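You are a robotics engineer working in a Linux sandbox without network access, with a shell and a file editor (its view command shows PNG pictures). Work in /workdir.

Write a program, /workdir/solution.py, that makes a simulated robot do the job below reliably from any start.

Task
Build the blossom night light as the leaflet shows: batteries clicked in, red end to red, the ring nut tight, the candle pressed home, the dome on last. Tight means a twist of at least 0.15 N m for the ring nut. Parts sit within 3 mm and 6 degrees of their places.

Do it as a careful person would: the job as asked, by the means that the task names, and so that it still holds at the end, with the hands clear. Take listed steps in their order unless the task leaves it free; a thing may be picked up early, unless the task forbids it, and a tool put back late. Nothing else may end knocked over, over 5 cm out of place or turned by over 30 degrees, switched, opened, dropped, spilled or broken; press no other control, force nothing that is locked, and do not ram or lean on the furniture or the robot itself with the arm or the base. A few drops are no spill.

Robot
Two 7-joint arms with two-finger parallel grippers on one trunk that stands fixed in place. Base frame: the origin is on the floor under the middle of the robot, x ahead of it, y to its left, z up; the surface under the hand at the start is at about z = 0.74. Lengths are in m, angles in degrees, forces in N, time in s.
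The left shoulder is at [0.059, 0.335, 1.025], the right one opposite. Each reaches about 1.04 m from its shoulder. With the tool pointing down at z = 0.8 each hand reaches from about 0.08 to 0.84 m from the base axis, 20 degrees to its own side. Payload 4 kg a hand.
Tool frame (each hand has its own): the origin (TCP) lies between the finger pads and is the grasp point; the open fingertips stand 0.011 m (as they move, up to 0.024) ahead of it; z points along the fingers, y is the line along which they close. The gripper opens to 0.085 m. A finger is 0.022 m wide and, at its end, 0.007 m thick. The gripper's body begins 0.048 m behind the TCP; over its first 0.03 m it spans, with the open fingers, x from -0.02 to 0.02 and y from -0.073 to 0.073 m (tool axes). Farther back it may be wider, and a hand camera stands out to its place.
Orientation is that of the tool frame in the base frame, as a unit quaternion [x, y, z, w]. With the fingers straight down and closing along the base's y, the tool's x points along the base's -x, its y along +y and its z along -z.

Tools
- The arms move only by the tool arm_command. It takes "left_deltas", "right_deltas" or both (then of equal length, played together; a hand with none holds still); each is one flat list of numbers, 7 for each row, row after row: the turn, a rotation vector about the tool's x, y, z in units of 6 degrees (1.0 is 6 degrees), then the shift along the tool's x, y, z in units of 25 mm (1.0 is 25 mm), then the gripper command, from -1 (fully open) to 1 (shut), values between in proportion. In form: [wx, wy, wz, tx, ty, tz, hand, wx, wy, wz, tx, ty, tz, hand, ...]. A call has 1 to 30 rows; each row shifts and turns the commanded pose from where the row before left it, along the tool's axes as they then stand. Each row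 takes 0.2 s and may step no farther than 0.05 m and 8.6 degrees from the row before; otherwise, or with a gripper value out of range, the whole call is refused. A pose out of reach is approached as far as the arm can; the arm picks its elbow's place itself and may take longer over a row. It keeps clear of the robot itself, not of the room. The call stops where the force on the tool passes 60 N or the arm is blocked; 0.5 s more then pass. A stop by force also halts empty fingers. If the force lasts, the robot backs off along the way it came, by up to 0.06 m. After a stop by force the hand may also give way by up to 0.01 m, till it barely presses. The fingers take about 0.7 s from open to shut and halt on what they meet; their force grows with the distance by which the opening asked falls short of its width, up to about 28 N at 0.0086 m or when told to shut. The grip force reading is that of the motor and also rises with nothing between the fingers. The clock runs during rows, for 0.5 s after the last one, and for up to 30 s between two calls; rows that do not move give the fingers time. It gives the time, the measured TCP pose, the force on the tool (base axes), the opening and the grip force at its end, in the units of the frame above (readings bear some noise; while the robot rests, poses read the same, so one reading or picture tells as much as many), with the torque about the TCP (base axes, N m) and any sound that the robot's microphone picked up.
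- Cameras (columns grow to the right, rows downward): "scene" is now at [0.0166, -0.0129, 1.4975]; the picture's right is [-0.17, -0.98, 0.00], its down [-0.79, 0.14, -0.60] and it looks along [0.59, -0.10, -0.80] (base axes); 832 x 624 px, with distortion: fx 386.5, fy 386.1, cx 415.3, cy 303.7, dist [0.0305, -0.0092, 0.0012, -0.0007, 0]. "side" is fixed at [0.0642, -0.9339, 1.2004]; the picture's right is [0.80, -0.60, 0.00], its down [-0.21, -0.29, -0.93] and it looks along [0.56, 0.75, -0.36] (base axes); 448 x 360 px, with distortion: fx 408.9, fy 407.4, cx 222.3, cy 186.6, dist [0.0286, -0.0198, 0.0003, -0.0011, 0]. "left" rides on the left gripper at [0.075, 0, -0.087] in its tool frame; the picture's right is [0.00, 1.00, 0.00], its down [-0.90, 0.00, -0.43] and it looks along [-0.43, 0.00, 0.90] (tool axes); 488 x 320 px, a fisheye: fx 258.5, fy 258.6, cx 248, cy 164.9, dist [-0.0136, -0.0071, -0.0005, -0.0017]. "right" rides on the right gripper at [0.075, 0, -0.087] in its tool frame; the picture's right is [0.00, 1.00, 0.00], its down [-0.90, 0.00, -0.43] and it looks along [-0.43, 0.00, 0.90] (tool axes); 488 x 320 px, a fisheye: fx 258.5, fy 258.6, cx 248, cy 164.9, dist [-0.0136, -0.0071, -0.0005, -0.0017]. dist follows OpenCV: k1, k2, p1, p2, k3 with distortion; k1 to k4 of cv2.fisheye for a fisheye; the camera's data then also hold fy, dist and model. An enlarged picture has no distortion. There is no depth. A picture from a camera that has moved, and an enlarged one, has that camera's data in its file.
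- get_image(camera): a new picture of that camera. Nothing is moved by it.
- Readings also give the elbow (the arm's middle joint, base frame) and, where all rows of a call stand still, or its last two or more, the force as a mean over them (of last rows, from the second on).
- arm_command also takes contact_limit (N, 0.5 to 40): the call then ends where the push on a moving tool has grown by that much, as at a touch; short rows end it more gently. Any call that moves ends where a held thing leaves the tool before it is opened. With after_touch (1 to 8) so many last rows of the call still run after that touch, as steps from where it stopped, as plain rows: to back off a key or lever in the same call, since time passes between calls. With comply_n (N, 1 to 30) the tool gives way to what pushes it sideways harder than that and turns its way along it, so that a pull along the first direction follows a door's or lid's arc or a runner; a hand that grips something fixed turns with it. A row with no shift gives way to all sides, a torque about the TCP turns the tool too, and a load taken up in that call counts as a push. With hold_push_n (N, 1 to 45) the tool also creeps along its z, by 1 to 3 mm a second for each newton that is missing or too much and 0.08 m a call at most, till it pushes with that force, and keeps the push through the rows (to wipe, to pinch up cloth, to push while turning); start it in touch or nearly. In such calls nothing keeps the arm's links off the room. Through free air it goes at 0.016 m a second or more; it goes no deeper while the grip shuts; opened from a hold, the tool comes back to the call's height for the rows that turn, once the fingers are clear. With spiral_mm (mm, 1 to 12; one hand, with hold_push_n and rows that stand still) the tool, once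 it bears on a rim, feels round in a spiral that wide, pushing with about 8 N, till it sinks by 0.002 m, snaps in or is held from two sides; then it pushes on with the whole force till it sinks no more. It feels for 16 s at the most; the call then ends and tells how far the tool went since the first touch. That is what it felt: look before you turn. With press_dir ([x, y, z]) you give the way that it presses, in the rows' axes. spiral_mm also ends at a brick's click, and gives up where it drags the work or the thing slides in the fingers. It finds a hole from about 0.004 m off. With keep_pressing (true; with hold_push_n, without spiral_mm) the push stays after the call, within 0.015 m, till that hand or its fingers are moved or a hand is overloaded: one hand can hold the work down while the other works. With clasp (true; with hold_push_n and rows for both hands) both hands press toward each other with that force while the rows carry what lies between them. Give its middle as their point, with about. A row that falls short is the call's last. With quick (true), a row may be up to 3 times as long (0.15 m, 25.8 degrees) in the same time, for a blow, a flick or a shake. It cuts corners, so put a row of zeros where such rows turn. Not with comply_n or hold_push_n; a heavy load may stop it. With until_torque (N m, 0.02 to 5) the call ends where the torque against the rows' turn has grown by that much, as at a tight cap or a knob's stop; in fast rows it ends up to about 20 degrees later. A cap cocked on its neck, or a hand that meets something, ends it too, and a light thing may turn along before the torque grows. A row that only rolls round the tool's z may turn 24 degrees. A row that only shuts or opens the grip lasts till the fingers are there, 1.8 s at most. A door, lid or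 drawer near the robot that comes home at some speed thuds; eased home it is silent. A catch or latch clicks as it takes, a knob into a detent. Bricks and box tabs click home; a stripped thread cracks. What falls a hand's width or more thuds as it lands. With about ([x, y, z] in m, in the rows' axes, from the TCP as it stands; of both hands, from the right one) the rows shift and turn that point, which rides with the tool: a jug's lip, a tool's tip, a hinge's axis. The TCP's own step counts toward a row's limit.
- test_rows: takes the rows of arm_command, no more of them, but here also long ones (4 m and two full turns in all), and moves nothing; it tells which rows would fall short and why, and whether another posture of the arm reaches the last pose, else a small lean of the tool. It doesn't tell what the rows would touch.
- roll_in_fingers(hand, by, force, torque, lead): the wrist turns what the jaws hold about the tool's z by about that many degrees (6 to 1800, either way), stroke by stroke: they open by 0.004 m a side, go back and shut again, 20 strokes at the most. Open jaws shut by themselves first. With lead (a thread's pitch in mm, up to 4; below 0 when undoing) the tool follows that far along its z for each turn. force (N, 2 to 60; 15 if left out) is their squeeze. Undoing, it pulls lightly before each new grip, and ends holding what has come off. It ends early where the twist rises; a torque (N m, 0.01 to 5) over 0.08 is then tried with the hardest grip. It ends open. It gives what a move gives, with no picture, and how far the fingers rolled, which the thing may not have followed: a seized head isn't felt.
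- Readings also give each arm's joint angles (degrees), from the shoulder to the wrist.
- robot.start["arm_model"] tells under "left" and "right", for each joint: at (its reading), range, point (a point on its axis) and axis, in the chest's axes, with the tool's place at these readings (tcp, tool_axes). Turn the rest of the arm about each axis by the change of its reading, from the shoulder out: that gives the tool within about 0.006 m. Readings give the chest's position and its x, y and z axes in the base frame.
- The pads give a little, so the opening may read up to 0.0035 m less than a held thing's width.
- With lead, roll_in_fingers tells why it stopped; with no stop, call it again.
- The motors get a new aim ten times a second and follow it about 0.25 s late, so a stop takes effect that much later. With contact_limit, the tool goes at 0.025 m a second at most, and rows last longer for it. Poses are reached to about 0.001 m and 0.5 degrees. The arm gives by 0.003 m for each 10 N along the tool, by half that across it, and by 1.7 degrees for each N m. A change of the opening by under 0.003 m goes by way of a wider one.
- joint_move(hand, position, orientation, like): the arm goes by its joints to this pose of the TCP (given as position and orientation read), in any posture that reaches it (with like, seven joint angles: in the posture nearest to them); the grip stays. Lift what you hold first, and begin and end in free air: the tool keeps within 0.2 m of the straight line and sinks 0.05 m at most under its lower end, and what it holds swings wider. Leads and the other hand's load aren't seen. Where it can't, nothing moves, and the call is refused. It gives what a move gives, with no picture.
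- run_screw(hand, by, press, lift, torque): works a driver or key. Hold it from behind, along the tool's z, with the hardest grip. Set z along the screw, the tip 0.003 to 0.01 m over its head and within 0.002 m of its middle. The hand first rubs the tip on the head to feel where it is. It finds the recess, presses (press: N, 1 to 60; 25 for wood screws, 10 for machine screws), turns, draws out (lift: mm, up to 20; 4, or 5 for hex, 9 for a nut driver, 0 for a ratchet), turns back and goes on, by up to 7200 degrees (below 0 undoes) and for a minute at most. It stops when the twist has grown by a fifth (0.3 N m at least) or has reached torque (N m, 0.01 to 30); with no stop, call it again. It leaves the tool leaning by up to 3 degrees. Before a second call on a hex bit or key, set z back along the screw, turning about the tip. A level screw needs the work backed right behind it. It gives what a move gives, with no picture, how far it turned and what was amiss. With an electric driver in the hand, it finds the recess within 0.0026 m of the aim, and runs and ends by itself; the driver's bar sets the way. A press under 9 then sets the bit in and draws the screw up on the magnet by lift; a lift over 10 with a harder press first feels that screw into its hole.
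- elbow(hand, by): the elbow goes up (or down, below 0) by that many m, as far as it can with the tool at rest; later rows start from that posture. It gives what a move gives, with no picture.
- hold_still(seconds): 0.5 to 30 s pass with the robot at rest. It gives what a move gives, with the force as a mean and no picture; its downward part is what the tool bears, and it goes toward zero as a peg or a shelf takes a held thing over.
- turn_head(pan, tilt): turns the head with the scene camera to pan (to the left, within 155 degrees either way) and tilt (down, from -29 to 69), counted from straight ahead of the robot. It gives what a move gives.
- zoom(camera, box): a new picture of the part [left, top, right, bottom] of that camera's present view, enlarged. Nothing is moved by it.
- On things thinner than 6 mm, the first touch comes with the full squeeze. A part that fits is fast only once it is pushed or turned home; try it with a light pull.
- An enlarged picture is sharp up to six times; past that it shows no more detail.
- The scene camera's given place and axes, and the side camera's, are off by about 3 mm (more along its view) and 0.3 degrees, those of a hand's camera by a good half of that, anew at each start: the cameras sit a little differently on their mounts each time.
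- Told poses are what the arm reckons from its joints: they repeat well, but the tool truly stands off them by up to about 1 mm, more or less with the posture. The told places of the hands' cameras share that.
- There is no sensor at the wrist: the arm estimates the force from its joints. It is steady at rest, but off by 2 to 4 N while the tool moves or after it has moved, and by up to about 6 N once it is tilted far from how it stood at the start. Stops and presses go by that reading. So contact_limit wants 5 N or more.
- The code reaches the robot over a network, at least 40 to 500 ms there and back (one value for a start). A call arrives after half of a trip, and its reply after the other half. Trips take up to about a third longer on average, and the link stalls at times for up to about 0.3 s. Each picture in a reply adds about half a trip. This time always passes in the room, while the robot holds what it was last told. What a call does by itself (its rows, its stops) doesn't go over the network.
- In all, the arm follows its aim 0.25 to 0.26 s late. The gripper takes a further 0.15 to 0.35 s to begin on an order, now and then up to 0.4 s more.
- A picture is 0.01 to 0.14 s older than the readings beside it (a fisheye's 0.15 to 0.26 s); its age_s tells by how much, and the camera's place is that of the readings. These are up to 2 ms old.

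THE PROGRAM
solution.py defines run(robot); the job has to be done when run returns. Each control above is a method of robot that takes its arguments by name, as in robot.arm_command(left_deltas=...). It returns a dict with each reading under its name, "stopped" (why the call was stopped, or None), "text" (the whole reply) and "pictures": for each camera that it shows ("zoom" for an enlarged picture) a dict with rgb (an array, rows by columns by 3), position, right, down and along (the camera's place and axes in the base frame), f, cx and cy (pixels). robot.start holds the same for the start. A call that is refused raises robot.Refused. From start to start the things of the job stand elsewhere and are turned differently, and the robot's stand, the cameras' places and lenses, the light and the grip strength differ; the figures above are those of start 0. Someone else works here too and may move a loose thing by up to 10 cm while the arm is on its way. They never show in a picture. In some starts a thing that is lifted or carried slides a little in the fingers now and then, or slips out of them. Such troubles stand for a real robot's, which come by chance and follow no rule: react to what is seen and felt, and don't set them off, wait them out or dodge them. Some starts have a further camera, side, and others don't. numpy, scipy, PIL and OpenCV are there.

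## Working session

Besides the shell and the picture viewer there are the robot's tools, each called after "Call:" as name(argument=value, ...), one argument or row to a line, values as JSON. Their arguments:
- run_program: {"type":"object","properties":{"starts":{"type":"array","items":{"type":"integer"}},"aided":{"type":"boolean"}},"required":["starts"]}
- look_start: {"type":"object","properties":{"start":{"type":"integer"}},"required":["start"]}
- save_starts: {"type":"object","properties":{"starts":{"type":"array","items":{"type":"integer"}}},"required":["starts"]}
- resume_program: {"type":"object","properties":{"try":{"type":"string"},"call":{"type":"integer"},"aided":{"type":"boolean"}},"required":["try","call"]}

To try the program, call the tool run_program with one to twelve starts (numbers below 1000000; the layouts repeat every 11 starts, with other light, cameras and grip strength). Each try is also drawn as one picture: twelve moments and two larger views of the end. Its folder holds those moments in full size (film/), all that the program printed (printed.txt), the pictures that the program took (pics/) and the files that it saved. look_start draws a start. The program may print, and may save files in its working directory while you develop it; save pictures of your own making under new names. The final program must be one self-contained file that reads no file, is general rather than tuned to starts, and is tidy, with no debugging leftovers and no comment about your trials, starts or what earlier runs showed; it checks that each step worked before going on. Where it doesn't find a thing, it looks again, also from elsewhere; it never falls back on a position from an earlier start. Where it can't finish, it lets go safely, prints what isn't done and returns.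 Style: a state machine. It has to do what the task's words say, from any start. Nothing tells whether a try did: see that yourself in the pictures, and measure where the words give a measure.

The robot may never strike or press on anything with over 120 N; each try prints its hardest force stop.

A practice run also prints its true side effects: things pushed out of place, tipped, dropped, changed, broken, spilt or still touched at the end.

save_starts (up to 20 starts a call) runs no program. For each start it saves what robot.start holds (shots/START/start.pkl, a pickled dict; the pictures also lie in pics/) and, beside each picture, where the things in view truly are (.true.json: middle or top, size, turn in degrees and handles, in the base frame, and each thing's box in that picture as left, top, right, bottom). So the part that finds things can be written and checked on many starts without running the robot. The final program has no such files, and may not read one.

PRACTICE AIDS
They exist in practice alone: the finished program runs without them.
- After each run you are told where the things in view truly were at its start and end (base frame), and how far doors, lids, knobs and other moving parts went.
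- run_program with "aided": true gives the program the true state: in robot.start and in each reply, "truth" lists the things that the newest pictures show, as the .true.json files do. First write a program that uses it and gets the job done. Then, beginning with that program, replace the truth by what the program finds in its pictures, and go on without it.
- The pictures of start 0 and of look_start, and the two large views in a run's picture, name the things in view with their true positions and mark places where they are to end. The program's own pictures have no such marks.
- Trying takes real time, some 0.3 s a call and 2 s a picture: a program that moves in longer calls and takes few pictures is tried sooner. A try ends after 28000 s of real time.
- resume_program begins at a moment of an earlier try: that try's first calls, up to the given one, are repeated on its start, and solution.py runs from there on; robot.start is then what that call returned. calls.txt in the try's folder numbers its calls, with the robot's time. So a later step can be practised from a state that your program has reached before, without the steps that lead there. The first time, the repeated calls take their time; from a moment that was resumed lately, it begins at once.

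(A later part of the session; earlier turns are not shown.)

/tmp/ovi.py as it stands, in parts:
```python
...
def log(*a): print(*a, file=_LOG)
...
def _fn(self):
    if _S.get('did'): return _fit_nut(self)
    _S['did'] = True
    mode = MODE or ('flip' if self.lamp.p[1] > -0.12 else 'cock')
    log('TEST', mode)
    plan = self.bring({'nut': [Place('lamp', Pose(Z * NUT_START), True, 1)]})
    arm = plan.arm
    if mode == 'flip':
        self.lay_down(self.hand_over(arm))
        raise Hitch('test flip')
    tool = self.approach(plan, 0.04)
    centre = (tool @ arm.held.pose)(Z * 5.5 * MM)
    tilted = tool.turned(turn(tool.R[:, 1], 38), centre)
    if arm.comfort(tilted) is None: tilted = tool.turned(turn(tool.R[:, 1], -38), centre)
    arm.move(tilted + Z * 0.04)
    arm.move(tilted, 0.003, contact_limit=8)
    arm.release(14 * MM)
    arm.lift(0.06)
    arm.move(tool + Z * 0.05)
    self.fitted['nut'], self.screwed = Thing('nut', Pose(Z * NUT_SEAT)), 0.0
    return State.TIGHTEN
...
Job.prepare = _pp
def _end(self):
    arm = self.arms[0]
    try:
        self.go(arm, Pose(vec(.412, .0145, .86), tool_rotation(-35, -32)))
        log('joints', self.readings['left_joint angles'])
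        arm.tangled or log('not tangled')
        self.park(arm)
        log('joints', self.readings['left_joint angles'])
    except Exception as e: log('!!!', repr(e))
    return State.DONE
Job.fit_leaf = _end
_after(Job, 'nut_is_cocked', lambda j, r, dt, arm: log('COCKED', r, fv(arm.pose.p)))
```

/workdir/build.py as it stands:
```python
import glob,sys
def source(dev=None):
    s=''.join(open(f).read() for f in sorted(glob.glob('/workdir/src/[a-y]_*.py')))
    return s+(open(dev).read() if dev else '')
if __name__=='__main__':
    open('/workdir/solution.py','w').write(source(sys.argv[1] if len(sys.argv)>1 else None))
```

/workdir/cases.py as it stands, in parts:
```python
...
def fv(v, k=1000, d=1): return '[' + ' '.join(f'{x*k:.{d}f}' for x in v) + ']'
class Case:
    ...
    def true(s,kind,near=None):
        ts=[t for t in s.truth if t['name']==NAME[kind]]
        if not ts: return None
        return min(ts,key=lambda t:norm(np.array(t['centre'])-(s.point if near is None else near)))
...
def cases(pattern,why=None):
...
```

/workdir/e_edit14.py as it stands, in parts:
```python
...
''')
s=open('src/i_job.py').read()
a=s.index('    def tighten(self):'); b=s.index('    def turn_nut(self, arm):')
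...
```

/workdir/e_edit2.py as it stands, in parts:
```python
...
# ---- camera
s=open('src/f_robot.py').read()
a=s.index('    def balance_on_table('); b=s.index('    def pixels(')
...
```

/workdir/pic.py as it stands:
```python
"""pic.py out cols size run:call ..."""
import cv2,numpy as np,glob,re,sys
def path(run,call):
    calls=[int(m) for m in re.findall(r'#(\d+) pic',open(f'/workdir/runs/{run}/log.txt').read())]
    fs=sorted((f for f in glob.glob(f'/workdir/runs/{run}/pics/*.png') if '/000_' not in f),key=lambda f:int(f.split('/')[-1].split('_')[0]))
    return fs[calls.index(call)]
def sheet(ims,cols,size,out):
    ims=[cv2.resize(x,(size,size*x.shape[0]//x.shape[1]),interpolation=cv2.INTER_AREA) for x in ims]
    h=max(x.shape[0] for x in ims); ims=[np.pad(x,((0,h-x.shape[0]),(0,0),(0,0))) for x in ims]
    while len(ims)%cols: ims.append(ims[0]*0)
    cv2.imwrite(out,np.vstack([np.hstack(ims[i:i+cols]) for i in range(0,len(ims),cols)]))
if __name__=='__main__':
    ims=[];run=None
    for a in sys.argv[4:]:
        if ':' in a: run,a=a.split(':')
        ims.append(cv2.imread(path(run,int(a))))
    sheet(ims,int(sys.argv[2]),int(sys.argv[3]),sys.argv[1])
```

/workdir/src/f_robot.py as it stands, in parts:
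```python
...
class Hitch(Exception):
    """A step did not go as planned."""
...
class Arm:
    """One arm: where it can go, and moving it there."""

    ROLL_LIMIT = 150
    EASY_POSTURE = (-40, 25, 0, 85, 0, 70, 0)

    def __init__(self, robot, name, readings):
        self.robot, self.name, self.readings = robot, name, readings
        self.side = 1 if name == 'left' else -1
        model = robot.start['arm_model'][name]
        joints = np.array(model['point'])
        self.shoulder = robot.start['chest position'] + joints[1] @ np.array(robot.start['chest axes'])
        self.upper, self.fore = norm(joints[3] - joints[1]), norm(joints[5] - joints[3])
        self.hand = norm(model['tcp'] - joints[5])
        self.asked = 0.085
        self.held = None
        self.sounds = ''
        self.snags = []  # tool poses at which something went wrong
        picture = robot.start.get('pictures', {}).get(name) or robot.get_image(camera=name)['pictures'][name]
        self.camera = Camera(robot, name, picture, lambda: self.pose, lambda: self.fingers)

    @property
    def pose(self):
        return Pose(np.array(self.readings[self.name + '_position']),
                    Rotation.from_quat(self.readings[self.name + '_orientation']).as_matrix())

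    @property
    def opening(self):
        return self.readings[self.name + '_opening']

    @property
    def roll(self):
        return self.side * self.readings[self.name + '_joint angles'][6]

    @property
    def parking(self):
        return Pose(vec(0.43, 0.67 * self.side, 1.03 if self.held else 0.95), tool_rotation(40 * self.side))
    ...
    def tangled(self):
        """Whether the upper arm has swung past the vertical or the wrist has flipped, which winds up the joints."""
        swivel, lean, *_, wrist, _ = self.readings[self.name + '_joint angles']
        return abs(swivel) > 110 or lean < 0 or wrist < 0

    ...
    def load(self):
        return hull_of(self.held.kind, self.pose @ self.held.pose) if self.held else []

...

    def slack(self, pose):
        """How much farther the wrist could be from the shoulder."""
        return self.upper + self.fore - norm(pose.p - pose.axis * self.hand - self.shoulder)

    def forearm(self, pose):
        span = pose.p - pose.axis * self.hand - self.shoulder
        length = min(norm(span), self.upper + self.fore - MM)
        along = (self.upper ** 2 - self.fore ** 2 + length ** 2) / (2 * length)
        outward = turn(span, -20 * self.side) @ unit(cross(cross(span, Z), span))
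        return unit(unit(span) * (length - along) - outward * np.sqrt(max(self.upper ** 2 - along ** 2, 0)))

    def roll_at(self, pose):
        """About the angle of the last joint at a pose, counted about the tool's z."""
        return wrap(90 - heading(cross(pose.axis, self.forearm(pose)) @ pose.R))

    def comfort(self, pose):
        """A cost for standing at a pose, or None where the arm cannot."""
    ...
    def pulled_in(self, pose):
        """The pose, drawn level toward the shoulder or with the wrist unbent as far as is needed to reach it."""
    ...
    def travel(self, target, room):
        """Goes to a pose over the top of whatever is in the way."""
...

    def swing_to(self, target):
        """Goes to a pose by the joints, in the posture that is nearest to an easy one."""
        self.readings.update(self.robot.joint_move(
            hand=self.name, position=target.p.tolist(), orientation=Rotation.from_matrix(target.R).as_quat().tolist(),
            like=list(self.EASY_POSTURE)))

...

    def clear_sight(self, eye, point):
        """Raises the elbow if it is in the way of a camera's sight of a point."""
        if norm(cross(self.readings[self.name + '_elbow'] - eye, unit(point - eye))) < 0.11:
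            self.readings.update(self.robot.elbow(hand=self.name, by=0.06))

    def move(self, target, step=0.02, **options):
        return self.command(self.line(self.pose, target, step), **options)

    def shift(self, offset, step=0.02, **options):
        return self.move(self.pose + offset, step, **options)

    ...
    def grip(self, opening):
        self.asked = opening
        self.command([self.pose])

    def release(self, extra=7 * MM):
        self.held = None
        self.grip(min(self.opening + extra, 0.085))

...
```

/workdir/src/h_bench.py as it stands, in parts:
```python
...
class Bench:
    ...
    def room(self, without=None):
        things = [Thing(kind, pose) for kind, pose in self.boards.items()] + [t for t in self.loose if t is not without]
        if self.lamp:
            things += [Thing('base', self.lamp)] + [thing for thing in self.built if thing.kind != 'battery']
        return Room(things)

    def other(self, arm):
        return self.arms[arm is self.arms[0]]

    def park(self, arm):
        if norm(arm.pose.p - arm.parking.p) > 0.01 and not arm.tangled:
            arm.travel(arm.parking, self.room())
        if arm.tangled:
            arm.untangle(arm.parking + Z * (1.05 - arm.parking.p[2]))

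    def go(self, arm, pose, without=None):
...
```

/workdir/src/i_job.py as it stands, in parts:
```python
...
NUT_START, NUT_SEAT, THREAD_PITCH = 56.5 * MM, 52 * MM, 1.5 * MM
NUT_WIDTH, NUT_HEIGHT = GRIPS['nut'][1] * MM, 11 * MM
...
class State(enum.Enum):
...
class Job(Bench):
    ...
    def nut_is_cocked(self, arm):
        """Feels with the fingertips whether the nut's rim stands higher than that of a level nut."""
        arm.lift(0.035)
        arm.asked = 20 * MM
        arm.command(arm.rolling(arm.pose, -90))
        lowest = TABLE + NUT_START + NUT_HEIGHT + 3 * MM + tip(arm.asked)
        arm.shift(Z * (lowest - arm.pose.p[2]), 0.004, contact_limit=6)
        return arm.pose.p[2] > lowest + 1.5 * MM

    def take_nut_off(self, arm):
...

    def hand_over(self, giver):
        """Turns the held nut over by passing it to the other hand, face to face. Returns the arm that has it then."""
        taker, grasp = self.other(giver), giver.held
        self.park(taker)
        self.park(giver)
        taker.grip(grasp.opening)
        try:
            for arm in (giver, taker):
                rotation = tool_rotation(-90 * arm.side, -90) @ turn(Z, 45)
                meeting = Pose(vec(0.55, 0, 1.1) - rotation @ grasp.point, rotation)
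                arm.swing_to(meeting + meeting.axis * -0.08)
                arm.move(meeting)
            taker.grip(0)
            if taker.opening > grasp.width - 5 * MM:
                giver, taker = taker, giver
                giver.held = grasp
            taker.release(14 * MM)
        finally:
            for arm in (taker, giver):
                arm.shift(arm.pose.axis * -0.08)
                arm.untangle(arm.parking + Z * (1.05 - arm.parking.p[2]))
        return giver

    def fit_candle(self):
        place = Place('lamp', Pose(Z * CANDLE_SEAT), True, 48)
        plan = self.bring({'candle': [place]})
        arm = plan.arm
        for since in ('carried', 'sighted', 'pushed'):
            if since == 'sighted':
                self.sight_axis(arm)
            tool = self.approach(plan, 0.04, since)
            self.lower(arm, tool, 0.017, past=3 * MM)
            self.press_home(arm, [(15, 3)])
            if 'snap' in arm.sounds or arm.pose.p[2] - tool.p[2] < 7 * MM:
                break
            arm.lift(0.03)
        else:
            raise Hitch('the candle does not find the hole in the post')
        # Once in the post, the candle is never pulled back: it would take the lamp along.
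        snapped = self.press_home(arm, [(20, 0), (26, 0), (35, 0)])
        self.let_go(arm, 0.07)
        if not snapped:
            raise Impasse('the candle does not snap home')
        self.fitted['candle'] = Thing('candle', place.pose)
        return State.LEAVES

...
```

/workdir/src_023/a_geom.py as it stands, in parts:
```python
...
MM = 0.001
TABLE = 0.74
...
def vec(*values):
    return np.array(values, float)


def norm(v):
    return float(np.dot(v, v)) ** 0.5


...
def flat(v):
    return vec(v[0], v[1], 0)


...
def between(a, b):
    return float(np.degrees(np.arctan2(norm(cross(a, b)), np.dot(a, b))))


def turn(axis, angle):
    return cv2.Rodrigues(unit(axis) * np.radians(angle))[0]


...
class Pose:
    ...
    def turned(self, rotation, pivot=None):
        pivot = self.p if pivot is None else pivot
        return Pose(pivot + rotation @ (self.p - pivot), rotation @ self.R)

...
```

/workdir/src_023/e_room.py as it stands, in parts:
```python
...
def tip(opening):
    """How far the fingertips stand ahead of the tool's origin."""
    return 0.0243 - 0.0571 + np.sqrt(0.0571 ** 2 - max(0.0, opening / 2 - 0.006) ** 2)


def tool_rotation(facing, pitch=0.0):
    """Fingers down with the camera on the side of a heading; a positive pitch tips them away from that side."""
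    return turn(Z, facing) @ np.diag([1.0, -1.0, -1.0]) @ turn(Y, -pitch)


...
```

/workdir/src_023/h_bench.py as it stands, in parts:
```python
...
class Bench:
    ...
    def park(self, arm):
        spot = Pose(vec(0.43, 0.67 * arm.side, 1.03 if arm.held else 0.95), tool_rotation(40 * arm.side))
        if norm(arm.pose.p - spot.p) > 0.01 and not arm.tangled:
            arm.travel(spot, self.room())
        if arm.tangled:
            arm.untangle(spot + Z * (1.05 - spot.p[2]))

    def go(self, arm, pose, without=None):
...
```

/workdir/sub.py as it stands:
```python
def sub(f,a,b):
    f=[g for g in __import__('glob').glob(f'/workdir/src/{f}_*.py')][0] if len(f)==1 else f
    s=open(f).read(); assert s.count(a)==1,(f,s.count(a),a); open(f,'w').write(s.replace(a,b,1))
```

```bash
cd /workdir; cat > e_edit16.py <<'EOF'
from sub import sub
s=open('src/f_robot.py').read()
a=s.index('    def swing_to(self, target):'); b=s.index('    def clear_sight')
s=s[:a]+'''    def swing_to(self, joints):
        """Goes to a posture, unless the tool would end low or the robot finds no way. Returns whether it did."""
        tool = self.pose_at(joints)
        with contextlib.suppress(self.robot.Refused):
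            if tool.p[2] > 0.96:
                self.readings.update(self.robot.joint_move(
                    hand=self.name, position=tool.p.tolist(), like=joints.tolist(),
                    orientation=Rotation.from_matrix(tool.R).as_quat().tolist()))
                return True
        return False

    def untangle(self):
        """Rises and swings to an easy posture, in stages where there is no way for the whole."""
        if self.pose.p[2] < 1:
            self.move(self.pulled_in(self.pose + Z * (1.02 - self.pose.p[2])))
        for _ in range(6):
            if self.swing_to(self.EASY_POSTURE):
                return
            way = self.EASY_POSTURE - self.joints
            stages = [way * share * part for share in (0.5, 0.25) for part in (1, np.arange(7) < 4, np.arange(7) > 3)]
            if not any(self.swing_to(self.joints + stage) for stage in stages):
                break
        raise Hitch(f'the {self.name} arm finds no way out of its posture')

'''+s[b:]
open('src/f_robot.py','w').write(s)
sub('f','''    EASY_POSTURE = (-40, 25, 0, 85, 0, 70, 0)
''','''    EASY_POSTURE = vec(-38, 27, 9, 71, -4, 82, 6)
''')
sub('f','''        model = robot.start['arm_model'][name]
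        joints = np.array(model['point'])
        self.shoulder = robot.start['chest position'] + joints[1] @ np.array(robot.start['chest axes'])
        self.upper, self.fore = norm(joints[3] - joints[1]), norm(joints[5] - joints[3])
        self.hand = norm(model['tcp'] - joints[5])
''','''        self.model = {key: np.array(value) for key, value in robot.start['arm_model'][name].items()}
        self.chest = Pose(np.array(robot.start['chest position']), np.array(robot.start['chest axes']).T)
        self.shoulder, elbow, wrist, tcp = self.chest([*self.model['point'][1::2], self.model['tcp']])
        self.upper, self.fore, self.hand = norm(elbow - self.shoulder), norm(wrist - elbow), norm(tcp - wrist)
''')
sub('f','''    @property
    def roll(self):
        return self.side * self.readings[self.name + '_joint angles'][6]

    @property
    def parking(self):
        return Pose(vec(0.43, 0.67 * self.side, 1.03 if self.held else 0.95), tool_rotation(40 * self.side))
''','''    @property
    def joints(self):
        return np.array(self.readings[self.name + '_joint angles'])

    @property
    def roll(self):
        return self.side * self.joints[6]
''')
sub('f','''        swivel, lean, *_, wrist, _ = self.readings[self.name + '_joint angles']
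''','''        swivel, lean, *_, wrist, _ = self.joints
''')
sub('f','''    def slack(self, pose):''','''    def pose_at(self, joints):
        tool = Pose(self.model['tcp'], self.model['tool_axes'].T)
        for i in reversed(range(7)):
            tool = tool.turned(turn(self.model['axis'][i], joints[i] - self.model['at'][i]), self.model['point'][i])
        return self.chest @ tool

    def slack(self, pose):''')
sub('h', '''        if norm(arm.pose.p - arm.parking.p) > 0.01 and not arm.tangled:
            arm.travel(arm.parking, self.room())
        if arm.tangled:
            arm.untangle(arm.parking + Z * (1.05 - arm.parking.p[2]))
''','''        spot = Pose(vec(0.43, 0.67 * arm.side, 1.03 if arm.held else 0.95), tool_rotation(40 * arm.side))
        if norm(arm.pose.p - spot.p) > 0.01 and not arm.tangled:
            arm.travel(spot, self.room())
        if arm.tangled:
            arm.untangle()
''')
s=open('src/i_job.py').read()
a=s.index('    def hand_over(self, giver):'); b=s.index('    def fit_candle')
s=s[:a]+'''    def hand_over(self, giver):
        """Turns the held nut over by passing it to the other hand, face to face. Returns the arm that has it then."""
        taker, grasp = self.other(giver), giver.held
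        taker.asked = grasp.opening
        self.park(taker)
        self.park(giver)
        try:
            for arm in (giver, taker):
                rotation = tool_rotation(-90 * arm.side, -90) @ turn(Z, 45 - 135 * arm.side)
                meeting = Pose(vec(0.55, 0, 1.1) - rotation @ grasp.point, rotation)
                arm.travel(meeting + meeting.axis * -0.08, self.room())
                arm.move(meeting)
            taker.grip(0)
            if taker.opening > grasp.width - 5 * MM:
                giver, taker = taker, giver
                giver.held = grasp
            taker.release(14 * MM)
        finally:
            for arm in (taker, giver):
                arm.shift(Y * arm.side * 0.08)
                self.park(arm)
        return giver

'''+s[b:]
open('src/i_job.py','w').write(s)
sub('i','''        lowest = TABLE + NUT_START + NUT_HEIGHT + 3 * MM + tip(arm.asked)
        arm.shift(Z * (lowest - arm.pose.p[2]), 0.004, contact_limit=6)
        return arm.pose.p[2] > lowest + 1.5 * MM
''','''        lowest = TABLE + NUT_START + NUT_HEIGHT + MM + tip(arm.asked)
        return arm.shift(Z * (lowest - arm.pose.p[2]), 0.004, contact_limit=6) is not None
''')
EOF
python3 e_edit16.py; python3 - <<'EOF'
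from cases import *
class R: pass
st=pickle.load(open(glob.glob('shots/*/start.pkl')[0],'rb'))
rb=R(); rb.start=st
arms={n:Arm(rb,n,dict(st)) for n in ('left','right')}
for a in arms.values():
    p=a.pose_at(a.EASY_POSTURE); print(fv(p.p),p.yaw,p.axis,a.upper,a.fore,a.hand,a.shoulder)
    rotation = tool_rotation(-90 * a.side, -90) @ turn(Z, 45 - 135 * a.side)
    m=Pose(vec(.55,.1*a.side,1.1),rotation); print(a.roll_at(m),a.comfort(m),between(a.forearm(m),m.axis),rotation[:,0])
e=[(norm(arms[c.cam].pose_at(c.arms[c.cam+'_joint angles']).p-c.tool.p)) for c in cases('024_start62') if c.cam!='scene']
print(np.max(e),np.mean(e))
a=arms['left']
for j in ([78.8, 50.2, 48.1, 134.0, 44.9, -36.8, -65.2],[73.9, 72.6, 77.2, 80.7, 135.6, -98.8, -124.2],[43.4, 63.6, 21.2, 67.7, 146.5, -96.8, -17.8],[51.8, 59.4, 79.4, 106.4, 117.3, -72.9, -123.6],[78.2, 60.3, 64.7, 119.8, 39.1, -33.7, 97.4]):
    for d in (0,15,25,35): print(fv(a.pose_at(vec(*j)-vec(0,d,0,0,0,0,0)).p,1000,0),end=' ')
    print()
EOF
```

```text
[427.5 675.7 1047.1] 40.56996270080027 [ 0.    0.01 -1.  ] 0.42085415526046555 0.31439499041810454 0.3095002100160839 [0.06 0.34 1.02]
44.82979033660399 None 79.43365495293833 [1. 0. 0.]
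[427.5 -675.8 1047.1] -40.5680672917319 [ 0.   -0.01 -1.  ] 0.42083148646459434 0.31447259022051505 0.3095000807754336 [ 0.06 -0.34  1.02]
45.24889474239964 None 79.46102620849113 [ 0. -0. -1.]
0.0012905295378344479 0.000566081072389935
[412 16 768] [422 -36 874] [426 -56 951] [427 -61 1030] 
[392 90 825] [404 51 915] [407 38 980] [408 36 1046] 
[355 10 798] [387 -20 919] [395 -28 1003] [392 -26 1089] 
[499 266 826] [524 234 916] [532 224 980] [534 222 1046] 
[598 42 846] [605 9 953] [606 4 1028] [605 11 1103] 
```

```bash
cd /workdir; python3 - <<'EOF'
from sub import sub
f='/workdir/nuttest.py'
sub(f,'''    tilted = tool.turned(turn(tool.R[:, 1], 38), centre)
    if arm.comfort(tilted) is None: tilted = tool.turned(turn(tool.R[:, 1], -38), centre)
''','''    tilted = min((tool.turned(turn(tool.R[:, 1], a), centre) for a in (38, -38)), key=lambda t: between(arm.forearm(t), t.axis))
''')
sub(f,'''    if mode == 'flip':
''','''    if mode == 'flip' and self.lamp.p[1] < -0.07:
        for j, d in (([78.8, 50.2, 48.1, 134.0, 44.9, -36.8, -65.2], 30), ([73.9, 72.6, 77.2, 80.7, 135.6, -98.8, -124.2], 30), ([43.4, 63.6, 21.2, 67.7, 146.5, -96.8, -17.8], 30), ([51.8, 59.4, 79.4, 106.4, 117.3, -72.9, -123.6], 30), ([78.2, 60.3, 64.7, 119.8, 39.1, -33.7, 97.4], 25), ([-31, 27, 5, 71, 175, -82, -170], 0), ([103, -38, -100, 71, 0, 82, -20], 0)):
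            try:
                self.park(self.other(arm)); self.park(arm)
                arm.EASY_POSTURE = vec(*j) - vec(0, d, 0, 0, 0, 0, 0)
                log('TEST into'); arm.untangle()
            except Hitch as e: log('!!!', repr(e))
            del arm.EASY_POSTURE
            try:
                if j[0] == 78.8:
                    arm.move(Pose(vec(.412, .016, .85), arm.pose.R)); log('joints', arm.joints)
                    arm.move(Pose(vec(.412, .016, .85), tool_rotation(-35, -32))); arm.move(Pose(vec(.412, .016, 1.02), arm.pose.R))
                log('TEST out of', arm.joints, arm.held is not None); arm.untangle(); log('joints', arm.joints)
            except Hitch as e: log('!!!', repr(e))
    if mode == 'flip':
''')
s=open(f).read(); a=s.index('def _end(self):'); b=s.index('Job.fit_leaf = _end')
open(f,'w').write(s[:a]+'def _end(self): return State.DONE\n'+s[b:])
EOF
cat ov.py nuttest.py > /tmp/ovi.py; python3 build.py /tmp/ovi.py; (OMP_NUM_THREADS=1 nohup python3 t_sur2.py '023_*' > /tmp/sur_new.txt 2>&1 &)
```

```text
(no output)
```

Call:
run_program(
  starts=[61,62,64,67],
  aided=true,
)

```text
start 61: the program ran to its end; ended at 519 s after 364 calls; force stops 0; side effects: none; picture: runs/025_start61/film.png
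truly, at the start (base frame, m): lamp base middle [0.617, -0.096, 0.772], turned -91.0 degrees; deck middle [0.537, -0.389, 0.751], turned -72.0 degrees; leaf pick middle [0.638, 0.211, 0.762], turned -135.0 degrees; blossom pick middle [0.767, 0.294, 0.766], turned 146.0 degrees; leaf pick middle [0.481, -0.057, 0.762], turned 13.0 degrees; blossom pick middle [0.751, -0.018, 0.766], turned -31.0 degrees; leaf pick middle [0.777, 0.162, 0.762], turned -85.0 degrees; blossom pick middle [0.843, 0.17, 0.766], turned 39.0 degrees; leaf pick middle [0.695, -0.231, 0.762], turned -49.0 degrees; blossom pick middle [0.423, 0.117, 0.766], turned 147.0 degrees; dome middle [0.737, -0.364, 0.817], turned -87.0 degrees; battery middle [0.54, 0.036, 0.753], turned 64.0 degrees; battery middle [0.584, 0.327, 0.747], turned 105.0 degrees; ring nut middle [0.475, 0.297, 0.745], turned 153.0 degrees; electric candle middle [0.559, 0.225, 0.791], turned 90.0 degrees; cell rest middle [0.559, 0.135, 0.75], turned -90.0 degrees
truly, at the end (base frame, m): lamp base middle [0.618, -0.106, 0.772], turned -141.0 degrees; deck middle [0.619, -0.106, 0.781], turned -140.0 degrees; leaf pick middle [0.638, 0.211, 0.762], turned -135.0 degrees; blossom pick middle [0.767, 0.294, 0.766], turned 146.0 degrees; leaf pick middle [0.481, -0.057, 0.762], turned 13.0 degrees; blossom pick middle [0.751, -0.018, 0.766], turned -31.0 degrees; leaf pick middle [0.777, 0.162, 0.762], turned -85.0 degrees; blossom pick middle [0.843, 0.17, 0.766], turned 39.0 degrees; leaf pick middle [0.695, -0.231, 0.762], turned -49.0 degrees; blossom pick middle [0.423, 0.117, 0.766], turned 147.0 degrees; dome middle [0.737, -0.364, 0.817], turned -87.0 degrees; battery middle [0.54, 0.036, 0.753], turned 64.0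 degrees; battery middle [0.584, 0.327, 0.747], turned 105.0 degrees; ring nut middle [0.619, -0.106, 0.797], turned -19.0 degrees; electric candle middle [0.618, -0.106, 0.835], turned 77.0 degrees; teal t-shirt middle [0.743, -0.621, 0.772], its own corners (two of the hem, then the upper outer ends) [[0.664, -0.625, 0.741], [0.736, -0.617, 0.741], [0.792, -0.719, 0.741], [0.688, -0.544, 0.741]], the middle of its top edge [0.827, -0.643, 0.745], 20% lying open
While setting the deck on the base: the fingers did not close on the deck
While setting the ring nut on the post: test flip
While tightening the ring nut: the lamp is not where it was
While pressing the candle home: the candle met something on its way down
The night light is built.
robot time 519 calls 297 pics 91

start 62: the program ran to its end; ended at 765 s after 530 calls; force stops 0; side effects: none; picture: runs/025_start62/film.png
truly, at the start (base frame, m): lamp base middle [0.576, -0.187, 0.772], turned -93.0 degrees; deck middle [0.487, -0.429, 0.751], turned 4.0 degrees; leaf pick middle [0.502, 0.204, 0.762], turned 139.0 degrees; blossom pick middle [0.716, -0.055, 0.766], turned -57.0 degrees; leaf pick middle [0.596, 0.261, 0.762], turned 29.0 degrees; blossom pick middle [0.727, -0.212, 0.766], turned -127.0 degrees; leaf pick middle [0.732, -0.346, 0.762], turned 82.0 degrees; blossom pick middle [0.421, 0.017, 0.766], turned -142.0 degrees; leaf pick middle [0.337, 0.148, 0.762], turned -162.0 degrees; blossom pick middle [0.678, 0.194, 0.766], turned 118.0 degrees; dome middle [0.693, -0.513, 0.817], turned -89.0 degrees; battery middle [0.852, 0.066, 0.747], turned -22.0 degrees; battery middle [0.794, 0.085, 0.747], turned -153.0 degrees; ring nut middle [0.403, -0.293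, 0.745], turned -176.0 degrees; electric candle middle [0.515, 0.135, 0.791], turned 90.0 degrees; cell rest middle [0.515, 0.045, 0.75], turned -90.0 degrees
truly, at the end (base frame, m): lamp base middle [0.59, -0.193, 0.772], turned -109.0 degrees; deck middle [0.59, -0.193, 0.781], turned -107.0 degrees; leaf pick middle [0.502, 0.204, 0.762], turned 139.0 degrees; blossom pick middle [0.716, -0.055, 0.766], turned -57.0 degrees; leaf pick middle [0.596, 0.261, 0.762], turned 29.0 degrees; blossom pick middle [0.727, -0.212, 0.766], turned -127.0 degrees; leaf pick middle [0.732, -0.346, 0.762], turned 82.0 degrees; blossom pick middle [0.421, 0.017, 0.766], turned -142.0 degrees; leaf pick middle [0.337, 0.148, 0.762], turned -162.0 degrees; blossom pick middle [0.678, 0.194, 0.766], turned 118.0 degrees; dome middle [0.693, -0.513, 0.817], turned -89.0 degrees; battery middle [0.852, 0.066, 0.747], turned -22.0 degrees; battery middle [0.794, 0.085, 0.747], turned -153.0 degrees; ring nut middle [0.59, -0.193, 0.797], turned 31.0 degrees; electric candle middle [0.589, -0.193, 0.835], turned 61.0 degrees; teal t-shirt middle [0.693, -0.72, 0.772], its own corners (two of the hem, then the upper outer ends) [[0.614, -0.725, 0.741], [0.686, -0.716, 0.741], [0.743, -0.819, 0.741], [0.639, -0.644, 0.741]], the middle of its top edge [0.777, -0.743, 0.745], 20% lying open
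While tightening the ring nut: the fingers did not close on the ring nut
While tightening the ring nut: the ring nut did not catch the thread that way up
The night light is built.
robot time 765 calls 530 pics 185

start 64: the program ran to its end; ended at 389 s after 237 calls; force stops 0; side effects: none; picture: runs/025_start64/film.png
truly, at the start (base frame, m): lamp base middle [0.695, -0.136, 0.772], turned -3.0 degrees; deck middle [0.45, -0.207, 0.751], turned 81.0 degrees; leaf pick middle [0.828, 0.128, 0.762], turned -76.0 degrees; blossom pick middle [0.923, 0.203, 0.766], turned 140.0 degrees; leaf pick middle [0.693, 0.289, 0.762], turned -115.0 degrees; blossom pick middle [0.594, 0.331, 0.766], turned 103.0 degrees; leaf pick middle [0.433, 0.192, 0.762], turned 150.0 degrees; blossom pick middle [0.44, 0.087, 0.766], turned 96.0 degrees; leaf pick middle [0.785, 0.192, 0.762], turned 116.0 degrees; blossom pick middle [0.461, -0.062, 0.766], turned -83.0 degrees; dome middle [0.65, -0.461, 0.817], turned 0.0 degrees; battery middle [0.578, 0.09, 0.753], turned -163.0 degrees; battery middle [0.607, 0.252, 0.747], turned -116.0 degrees; ring nut middle [0.556, -0.079, 0.745], turned -162.0 degrees; electric candle middle [0.584, 0.184, 0.791], turned 84.0 degrees; cell rest middle [0.575, 0.094, 0.75], turned -96.0 degrees
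truly, at the end (base frame, m): lamp base middle [0.716, -0.129, 0.772], turned -50.0 degrees; deck middle [0.717, -0.129, 0.781], turned -49.0 degrees; leaf pick middle [0.828, 0.128, 0.762], turned -76.0 degrees; blossom pick middle [0.923, 0.203, 0.766], turned 140.0 degrees; leaf pick middle [0.693, 0.289, 0.762], turned -115.0 degrees; blossom pick middle [0.594, 0.331, 0.766], turned 103.0 degrees; leaf pick middle [0.433, 0.192, 0.762], turned 150.0 degrees; blossom pick middle [0.44, 0.087, 0.766], turned 96.0 degrees; leaf pick middle [0.785, 0.192, 0.762], turned 116.0 degrees; blossom pick middle [0.461, -0.062, 0.766], turned -83.0 degrees; dome middle [0.74, -0.432, 0.817], turned 0.0 degrees; battery middle [0.578, 0.09, 0.753], turned -163.0 degrees; battery middle [0.607, 0.252, 0.747], turned -116.0 degrees; ring nut middle [0.812, -0.058, 0.755], turned 71.0 degrees; electric candle middle [0.584, 0.184, 0.791], turned 84.0 degrees; teal t-shirt middle [0.743, -0.671, 0.772], its own corners (two of the hem, then the upper outer ends) [[0.664, -0.675, 0.741], [0.736, -0.667, 0.741], [0.792, -0.769, 0.741], [0.688, -0.594, 0.741]], the middle of its top edge [0.827, -0.693, 0.745], 20% lying open
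While tightening the ring nut: the lamp is not where it was
While tightening the ring nut: the fingers did not close on the ring nut
While setting the ring nut on the post: the nut left the fingers
While setting the ring nut on the post: the fingers did not close on the nut
While setting the ring nut on the post: the fingers did not close on the nut
While setting the ring nut on the post: the fingers did not close on the nut
While setting the ring nut on the post: the fingers did not close on the nut
Not done: setting the ring nut on the post, tightening the ring nut, pressing the candle home, planting the leaves, planting the blossoms, checking the picks, setting the dome on.
robot time 389 calls 237 pics 97

start 67: the program ran to its end; ended at 871 s after 531 calls; force stops 0; side effects: none; picture: runs/025_start67/film.png
truly, at the start (base frame, m): lamp base middle [0.582, -0.044, 0.772], turned -88.0 degrees; deck middle [0.47, -0.293, 0.751], turned 163.0 degrees; leaf pick middle [0.773, 0.285, 0.762], turned 170.0 degrees; blossom pick middle [0.616, 0.1, 0.774], turned 43.0 degrees; leaf pick middle [0.719, 0.045, 0.762], turned -7.0 degrees; blossom pick middle [0.438, 0.367, 0.766], turned 118.0 degrees; leaf pick middle [0.723, -0.134, 0.762], turned 28.0 degrees; blossom pick middle [0.827, 0.226, 0.766], turned 166.0 degrees; leaf pick middle [0.684, 0.227, 0.77], turned -90.0 degrees; blossom pick middle [0.627, 0.4, 0.766], turned 102.0 degrees; dome middle [0.694, -0.363, 0.817], turned -84.0 degrees; battery middle [0.406, 0.07, 0.747], turned -144.0 degrees; battery middle [0.379, 0.283, 0.747], turned -5.0 degrees; ring nut middle [0.515, 0.173, 0.751], turned -29.0 degrees; electric candle middle [0.515, 0.285, 0.791],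 turned 90.0 degrees; cell rest middle [0.515, 0.195, 0.75], turned -90.0 degrees
truly, at the end (base frame, m): lamp base middle [0.576, -0.046, 0.772], turned -104.0 degrees; deck middle [0.576, -0.046, 0.781], turned -105.0 degrees; leaf pick middle [0.773, 0.285, 0.762], turned 170.0 degrees; blossom pick middle [0.616, 0.1, 0.774], turned 43.0 degrees; leaf pick middle [0.719, 0.045, 0.762], turned -7.0 degrees; blossom pick middle [0.438, 0.367, 0.766], turned 118.0 degrees; leaf pick middle [0.723, -0.134, 0.762], turned 28.0 degrees; blossom pick middle [0.827, 0.226, 0.766], turned 166.0 degrees; leaf pick middle [0.684, 0.227, 0.77], turned -90.0 degrees; blossom pick middle [0.627, 0.4, 0.766], turned 102.0 degrees; dome middle [0.694, -0.363, 0.817], turned -84.0 degrees; battery middle [0.406, 0.07, 0.747], turned -144.0 degrees; battery middle [0.379, 0.283, 0.747], turned -5.0 degrees; ring nut middle [0.576, -0.046, 0.797], turned -59.0 degrees; electric candle middle [0.577, -0.046, 0.835], turned 75.0 degrees; teal t-shirt middle [0.693, -0.571, 0.772], its own corners (two of the hem, then the upper outer ends) [[0.614, -0.575, 0.741], [0.686, -0.567, 0.741], [0.742, -0.669, 0.741], [0.638, -0.494, 0.741]], the middle of its top edge [0.777, -0.593, 0.745], 20% lying open
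While setting the ring nut on the post: test flip
While tightening the ring nut: the ring nut did not catch the thread that way up
The night light is built.
robot time 870 calls 531 pics 184
```

```bash
cd /workdir; for s in 61 62 64; do echo "--- $s"; grep -n 'TEST\|===\|!!!\|COCKED\|joints\|tangled' runs/025_start$s/log.txt | cut -c1-130 | tail -n +3 | head -48; done; cat > t_nut.py <<'EOF'
from cases import *
for run in sys.argv[1:]:
    last=None
    for c in cases(run):
        t=c.true('nut',c.lamp.p) if c.lamp else None
        if t and c.call>60:
            k=(t['centre'][2],t['tilt'])
            if last is None or abs(k[0]-last[0])>.0015 or abs(k[1]-last[1])>6: print(c.call,fv(np.array(t['centre'])-flat(c.lamp.p),1000,0),t['tilt'],end=' | '); last=k
    print('\n')
EOF
python3 t_nut.py 025_start61 025_start62 025_start64
```

```text
--- 61
96:!!! Hitch('the fingers did not close on the deck')
97:=== recover at 67s call 37
123:=== fit_deck at 74s call 46
162:TEST flip
181:TEST into
184:joints [ -2.4  49.  -48.9 145.   -6.4 -55.4  17.2]
187:TEST out of [113.2  13.9  81.8 116.5 -26.3  31.5  18.7] True
189:joints [-37.1  27.1  10.4  70.8  -4.4  82.3   6.5]
191:TEST into
198:!!! Hitch('the left arm finds no way out of its posture')
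199:TEST out of [70.9 40.1 71.3 80.7  5.7 78.9 -3.9] True
201:joints [-37.5  26.8   9.8  71.4  -4.4  81.6   6.2]
203:TEST into
210:!!! Hitch('the left arm finds no way out of its posture')
211:TEST out of [40.4 33.1 17.8 68.1 -0.3 79.3  3.2] True
213:joints [-36.9  27.   11.   71.   -4.9  82.1   6.9]
215:TEST into
222:!!! Hitch('the left arm finds no way out of its posture')
223:TEST out of [ 50.6  29.6  78.7 106.   48.6   3.4 -51.7] True
225:joints [-36.6  27.2  11.3  70.8  -5.   82.3   6.8]
227:TEST into
230:TEST out of [ 77.4  34.5  63.2 120.1  37.6 -33.3  99.6] True
233:joints [-37.6  27.1   9.8  70.8  -4.3  82.3   6.2]
235:TEST into
242:!!! Hitch('the left arm finds no way out of its posture')
243:TEST out of [-30.8  27.    5.5  70.9  -4.9  79.7   7.2] True
245:joints [-37.4  27.1   9.9  70.9  -4.6  82.2   6.5]
247:TEST into
254:!!! Hitch('the left arm finds no way out of its posture')
255:TEST out of [-34.   27.2  15.   74.4  -0.5  82.1 -19.1] True
257:joints [-38.7  27.    7.8  70.9  -3.4  82.    5.5]
277:=== recover at 290s call 144
301:=== fit_nut at 295s call 152
332:=== tighten at 344s call 170
355:COCKED False [613.3 -97.6 833.6]
367:!!! Hitch('the lamp is not where it was')
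368:=== recover at 380s call 193
392:=== tighten at 388s call 202
474:COCKED False [617.0 -102.3 833.4]
523:=== fit_candle at 453s call 264
550:!!! Hitch('the candle met something on its way down')
551:=== recover at 476s call 278
573:=== fit_candle at 484s call 286
588:=== finish at 513s call 295
--- 62
120:TEST cock
150:=== tighten at 127s call 67
162:!!! Hitch('the fingers did not close on the ring nut')
163:=== recover at 140s call 75
188:=== tighten at 148s call 84
189:=== fit_nut at 148s call 84
221:=== tighten at 191s call 103
244:COCKED False [578.3 -191.2 832.4]
801:!!! Hitch('the ring nut did not catch the thread that way up')
802:=== recover at 564s call 391
827:=== tighten at 571s call 400
828:=== fit_nut at 571s call 400
861:=== tighten at 616s call 420
882:COCKED False [587.6 -194.0 832.3]
1048:=== fit_candle at 724s call 511
1078:=== finish at 760s call 528
--- 64
115:TEST cock
145:=== tighten at 115s call 66
167:COCKED False [696.4 -135.0 832.9]
179:!!! Hitch('the lamp is not where it was')
180:=== recover at 157s call 90
204:=== tighten at 166s call 99
286:COCKED True [697.5 -140.9 834.9]
293:!!! Hitch('the fingers did not close on the ring nut')
294:=== recover at 227s call 144
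319:=== tighten at 235s call 153
320:=== fit_nut at 235s call 153
350:!!! Hitch('the nut left the fingers')
351:=== recover at 264s call 168
377:=== fit_nut at 272s call 178
392:!!! Hitch('the fingers did not close on the nut')
393:=== recover at 293s call 185
418:=== fit_nut at 300s call 194
433:!!! Hitch('the fingers did not close on the nut')
434:=== recover at 322s call 201
460:=== fit_nut at 332s call 211
475:!!! Hitch('the fingers did not close on the nut')
476:=== recover at 352s call 218
501:=== fit_nut at 361s call 227
516:!!! Hitch('the fingers did not close on the nut')
517:=== finish at 381s call 234
64 [-142 393 745] 0 | 160 [-136 -75 746] 180 | 163 [0 -0 841] 180 | 171 [-1 1 806] 142 | 193 [0 -1 808] 130 | 197 [0 -3 806] 140 | 252 [-5 -3 807] 133 | 267 [-2 4 806] 140 | 281 [-1 2 806] 147 | 

61 [-1 -1 842] 1 | 69 [39 24 785] 180 | 96 [-0 -0 842] 180 | 104 [1 -6 798] 180 | 395 [-166 414 745] 0 | 413 [0 1 842] 0 | 421 [-0 -1 802] 0 | 443 [-1 -0 799] 0 | 505 [-1 -1 797] 0 | 

61 [-2 1 842] 1 | 68 [6 1 805] 39 | 90 [-0 -2 808] 55 | 94 [-1 -6 806] 38 | 126 [1 -11 805] 45 | 148 [-26 -9 796] 90 | 164 [3 1 852] 90 | 173 [3 1 820] 90 | 
```

```bash
cd /workdir; sed -n 313,366p runs/025_start61/log.txt | grep -v 'pic\|fit' | cut -c1-170; grep -B1 'did not close on the nut' runs/025_start64/log.txt | grep '#' | cut -c1-100;  sed -n 182,198p runs/025_start61/log.txt | cut -c1-100
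```

```text
  #159 314s r1 [482.2 -169.7 766.2] f45 l0 op32.0 F[-1 -0 0] j7 5,45,-1/-6  
load True nut [481.9 -170.1 745.5] y0.0 t0.1 h112 ERR [-0.1 -0.1 -0.5] true y-133 t180 in [-0.5 0.0 20.7] [0.0 -0.0] TRUEin [-0.3 0.0 20.2]
  #161 316s r5 [482.1 -169.5 811.1] f45 l0 op32.0 F[-1 0 -0] j7 3,40,2/-2  
  #162 319s r9 [618.6 -94.9 861.3] f30 l0 op32.0 F[-2 0 0] j7 12,52,-5/-7  
lamp 0s base [618.1 -95.6 772.0] y-90.0 t0.0 h0 ERR [1.1 0.4 0.0] true y-91 t0 | deck [618.1 -95.6 781.0] y-90.0 t0.0 h0 ERR [1.1 -0.6 0.0] true y-90 t0
load True nut [617.5 -95.7 841.4] y-15.4 t1.5 h32 ERR [-0.5 0.3 0.4] true y-148 t180 in [-1.2 0.1 19.9] [1.3 0.0] TRUEin [-1.0 0.6 20.3]
  #165 321s r2 [618.7 -95.2 835.4] f30 l2 op32.0 F[-1 1 1] j7 12,52,-6/-7 cont10 
  #166 322s r4 [619.1 -94.8 830.4] f30 l1 op32.0 F[-2 2 2] j7 12,53,-6/-8 cont6 stopped in row 4 (right hand): the force on the tool changed by as much as was asked; the 
  #167 324s r8 [620.3 -93.9 826.3] f30 l1 op32.0 F[0 1 7] j7 12,53,-6/-8 hold10 
  #168 341s r2 [618.6 -94.4 823.0] f32 l2 op31.2 F[-7 4 10] j7 12,54,-4/-6 hold10 spir3 
  #169 343s r1 [618.4 -94.3 823.1] f32 l1 op45.2 F[-1 1 1] j7 12,53,-4/-6  
  #170 344s r3 [621.9 -99.6 837.3] f30 l1 op45.2 F[-2 0 1] j7 12,52,-4/-6  
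=== tighten at 344s call 170
lamp 1s base [613.8 -96.5 772.0] y-89.7 t0.0 h0 ERR [0.8 0.5 0.0] true y-90 t0 | deck [613.8 -96.5 781.0] y-89.7 t0.0 h0 ERR [0.8 0.5 0.0] true y-90 t0
  #172 345s r1 [621.6 -99.4 836.9] f30 l1 op45.2 F[-2 0 0] j7 12,53,-4/-6  
  #173 346s r1 [613.6 -96.8 837.5] f30 l0 op45.2 F[-0 0 1] j7 12,52,-5/-7  
  #174 347s r1 [613.9 -96.2 822.5] f30 l0 op45.2 F[-1 0 1] j7 12,54,-5/-7 cont10 
  #175 348s r1 [613.6 -96.1 823.4] f30 l0 op45.2 F[-1 0 1] j7 13,54,-5/-7  
  #176 351s r7 [613.4 -96.8 823.4] f-179 l0 op45.2 F[-2 1 0] j7 -3,69,123/143  
  #177 353s r1 [613.7 -95.6 823.7] f-179 l0 op33.2 F[-0 3 3] j7 -3,69,123/143  
  #178 354s r1 [613.6 -95.6 823.6] f-179 l0 op33.2 F[-0 2 4] j7 -3,69,123/143  
  #179 359s r14 [613.6 -96.0 820.6] f-120 l0 op31.2 F[-2 2 3] j7 51,66,-108/-158  
lamp 0s base [612.6 -96.3 772.0] y-89.8 t0.0 h0 ERR [-0.4 0.7 0.0] true y-91 t0 | deck [612.6 -96.3 781.0] y-89.8 t0.0 h0 ERR [-1.4 -0.3 0.0] true y-90 t0
  #181 360s r1 [613.4 -96.4 820.4] f-119 l0 op45.2 F[-2 0 1] j7 51,66,-108/-158  
  #182 362s r4 [613.8 -96.6 854.8] f-119 l0 op45.2 F[-2 1 1] j7 51,63,-109/-157  
  #183 364s r4 [614.5 -97.0 856.2] f-29 l0 op20.4 F[-2 0 -0] j7 25,49,-49/-66  
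  #184 365s r6 [613.3 -97.6 833.6] f-30 l0 op20.8 F[-1 -1 4] j7 25,50,-49/-67 cont6 
COCKED False [613.3 -97.6 833.6]
  #185 367s r1 [613.4 -96.8 831.5] f-30 l0 op46.0 F[-1 0 -0] j7 25,51,-50/-67  
  #186 367s r1 [612.5 -95.5 831.8] f-30 l0 op46.0 F[-1 -1 1] j7 25,50,-50/-67  
  #187 368s r1 [613.0 -96.5 822.1] f-30 l0 op45.6 F[-1 1 1] j7 25,51,-50/-67 cont10 
  #188 369s r1 [612.8 -96.7 821.1] f-30 l0 op46.0 F[-2 0 1] j7 25,51,-50/-67  
  #189 373s r10 [612.8 -97.2 821.4] f-180 l0 op46.0 F[-1 0 0] j7 0,63,128/143  
  #190 374s r1 [612.7 -94.0 822.0] f-179 l0 op32.4 F[1 4 2] j7 0,63,128/143  
  #191 375s r1 [612.4 -93.9 821.6] f-179 l0 op32.4 F[1 4 3] j7 0,63,128/143  
  #192 380s r14 [613.3 -96.9 819.4] f-119 l0 op29.2 F[-1 -0 3] j7 51,65,-108/-158  
  #185 293s r1 [680.4 -130.6 807.3] f-0 l0 op0.0 F[-1 1 -1] j7 13,60,-24/-29  stopped in row 1 (righ
  #201 322s r1 [683.6 -134.9 807.1] f-180 l8 op0.0 F[-3 -2 1] j7 -6,70,127/145  
  #218 352s r1 [695.1 -119.3 815.7] f120 l1 op0.0 F[-1 -1 12] j7 3,70,82/92  
  #234 381s r1 [693.5 -140.9 807.2] f30 l0 op10.4 F[-4 -3 4] j7 5,65,-2/3  
  #76 138s l0 [427.1 -59.4 990.0] f-13 l57 op32.0 F[2 -1 1] j7 78,20,-65/-171 handleft posi[0.427100
  #77 141s l8 [416.0 -1.9 881.4] f-13 l57 op32.0 F[3 -1 0] j7 -2,49,17/179  left hand out of reach, 
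joints [ -2.4  49.  -48.9 145.   -6.4 -55.4  17.2]
  #78 144s l4 [412.1 16.7 849.0] f-35 l32 op32.0 F[2 -2 0] j7 35,27,43/-116  
  #79 147s l9 [411.9 14.3 1021.2] f-35 l32 op32.0 F[2 -2 1] j7 113,14,19/-50  
TEST out of [113.2  13.9  81.8 116.5 -26.3  31.5  18.7] True
  #80 155s l0 [427.1 675.8 1047.1] f40 l0 op32.0 F[-0 -1 1] j7 -37,27,6/-11 handleft posi[0.42736451
joints [-37.1  27.1  10.4  70.8  -4.4  82.3   6.5]
  #81 156s l3 [430.7 669.7 1030.4] f40 l0 op32.0 F[0 -1 1] j7 -37,27,6/-12  
TEST into
  #82 159s l0 [524.6 469.4 1001.1] f16 l18 op32.0 F[0 1 1] j7 17,34,5/-26 handleft posi[0.5246449806
  #83 161s l0 [535.3 356.5 1023.3] f4 l29 op32.0 F[1 1 -0] j7 45,38,4/-34 handleft posi[0.5355420800
  #84 163s l0 [529.7 300.6 1047.3] f-2 l34 op32.0 F[0 -0 0] j7 58,39,2/-39 handleft posi[0.529548177
  #85 164s l0 [523.4 277.4 1064.3] f-5 l38 op32.0 F[-0 -0 1] j7 66,40,-0/-42 handleft posi[0.5232142
  #86 165s l0 [519.9 268.6 1077.4] f-6 l41 op32.0 F[0 1 1] j7 69,40,-2/-43 handleft posi[0.519616037
  #87 166s l0 [518.4 269.0 1088.9] f-6 l43 op32.0 F[0 -0 0] j7 71,40,-4/-45 handleft posi[0.51854380
!!! Hitch('the left arm finds no way out of its posture')
```

```bash
cd /workdir; python3 t_show.py v/x.png 4 330 025_start61:164 025_start61:171 025_start61:179 025_start61:193 025_start61:252 025_start61:267 025_start61:281 025_start61:295 2>&1 | tail -n 2; cat t_show.py; grep -c . /tmp/sur_new.txt; grep -o 'GHOST [a-z]*\|BAD [a-z]*\|MISSING.*' /tmp/sur_new.txt | cut -c1-60 | sort | uniq -c | sort -rn | head -20
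```

```text
      ~~~~~~~~~^^^^^^^^
KeyError: 179
from cases import *
"""t_show.py out cols size run:call ... : draws true base + held part"""
ims=[];run=None;allc={}
for a in sys.argv[4:]:
    if ':' in a: run,a=a.split(':')
    if run not in allc: allc[run]={c.call:c for c in cases(run)}
    c=allc[run][int(a)]; v=c.view; im=bgr(v)
    if os.environ.get('D'):
        b=c.bench()
        draw(im,v,v.hidden,(255,0,0))
        if 'deck' in b.fitted: draw(im,v,pieces_of('deck marks',b.lamp+Z*RIM_TOP))
        else: draw(im,v,pieces_of('base',b.lamp))
    ims.append(label(im,c.tag))
sheet(ims,int(sys.argv[2]),int(sys.argv[3]),sys.argv[1])
73
      1 MISSING leaf pick[448 676 1006]
      1 MISSING leaf pick[445 -677 1007]
      1 MISSING leaf pick[444 -677 1005]
      1 MISSING leaf pick[442 677 1004]
      1 MISSING electric candle[438 -676 1017]
      1 MISSING electric candle[437 -675 1018]
      1 BAD yellow
      1 BAD nut
      1 BAD leaf
```

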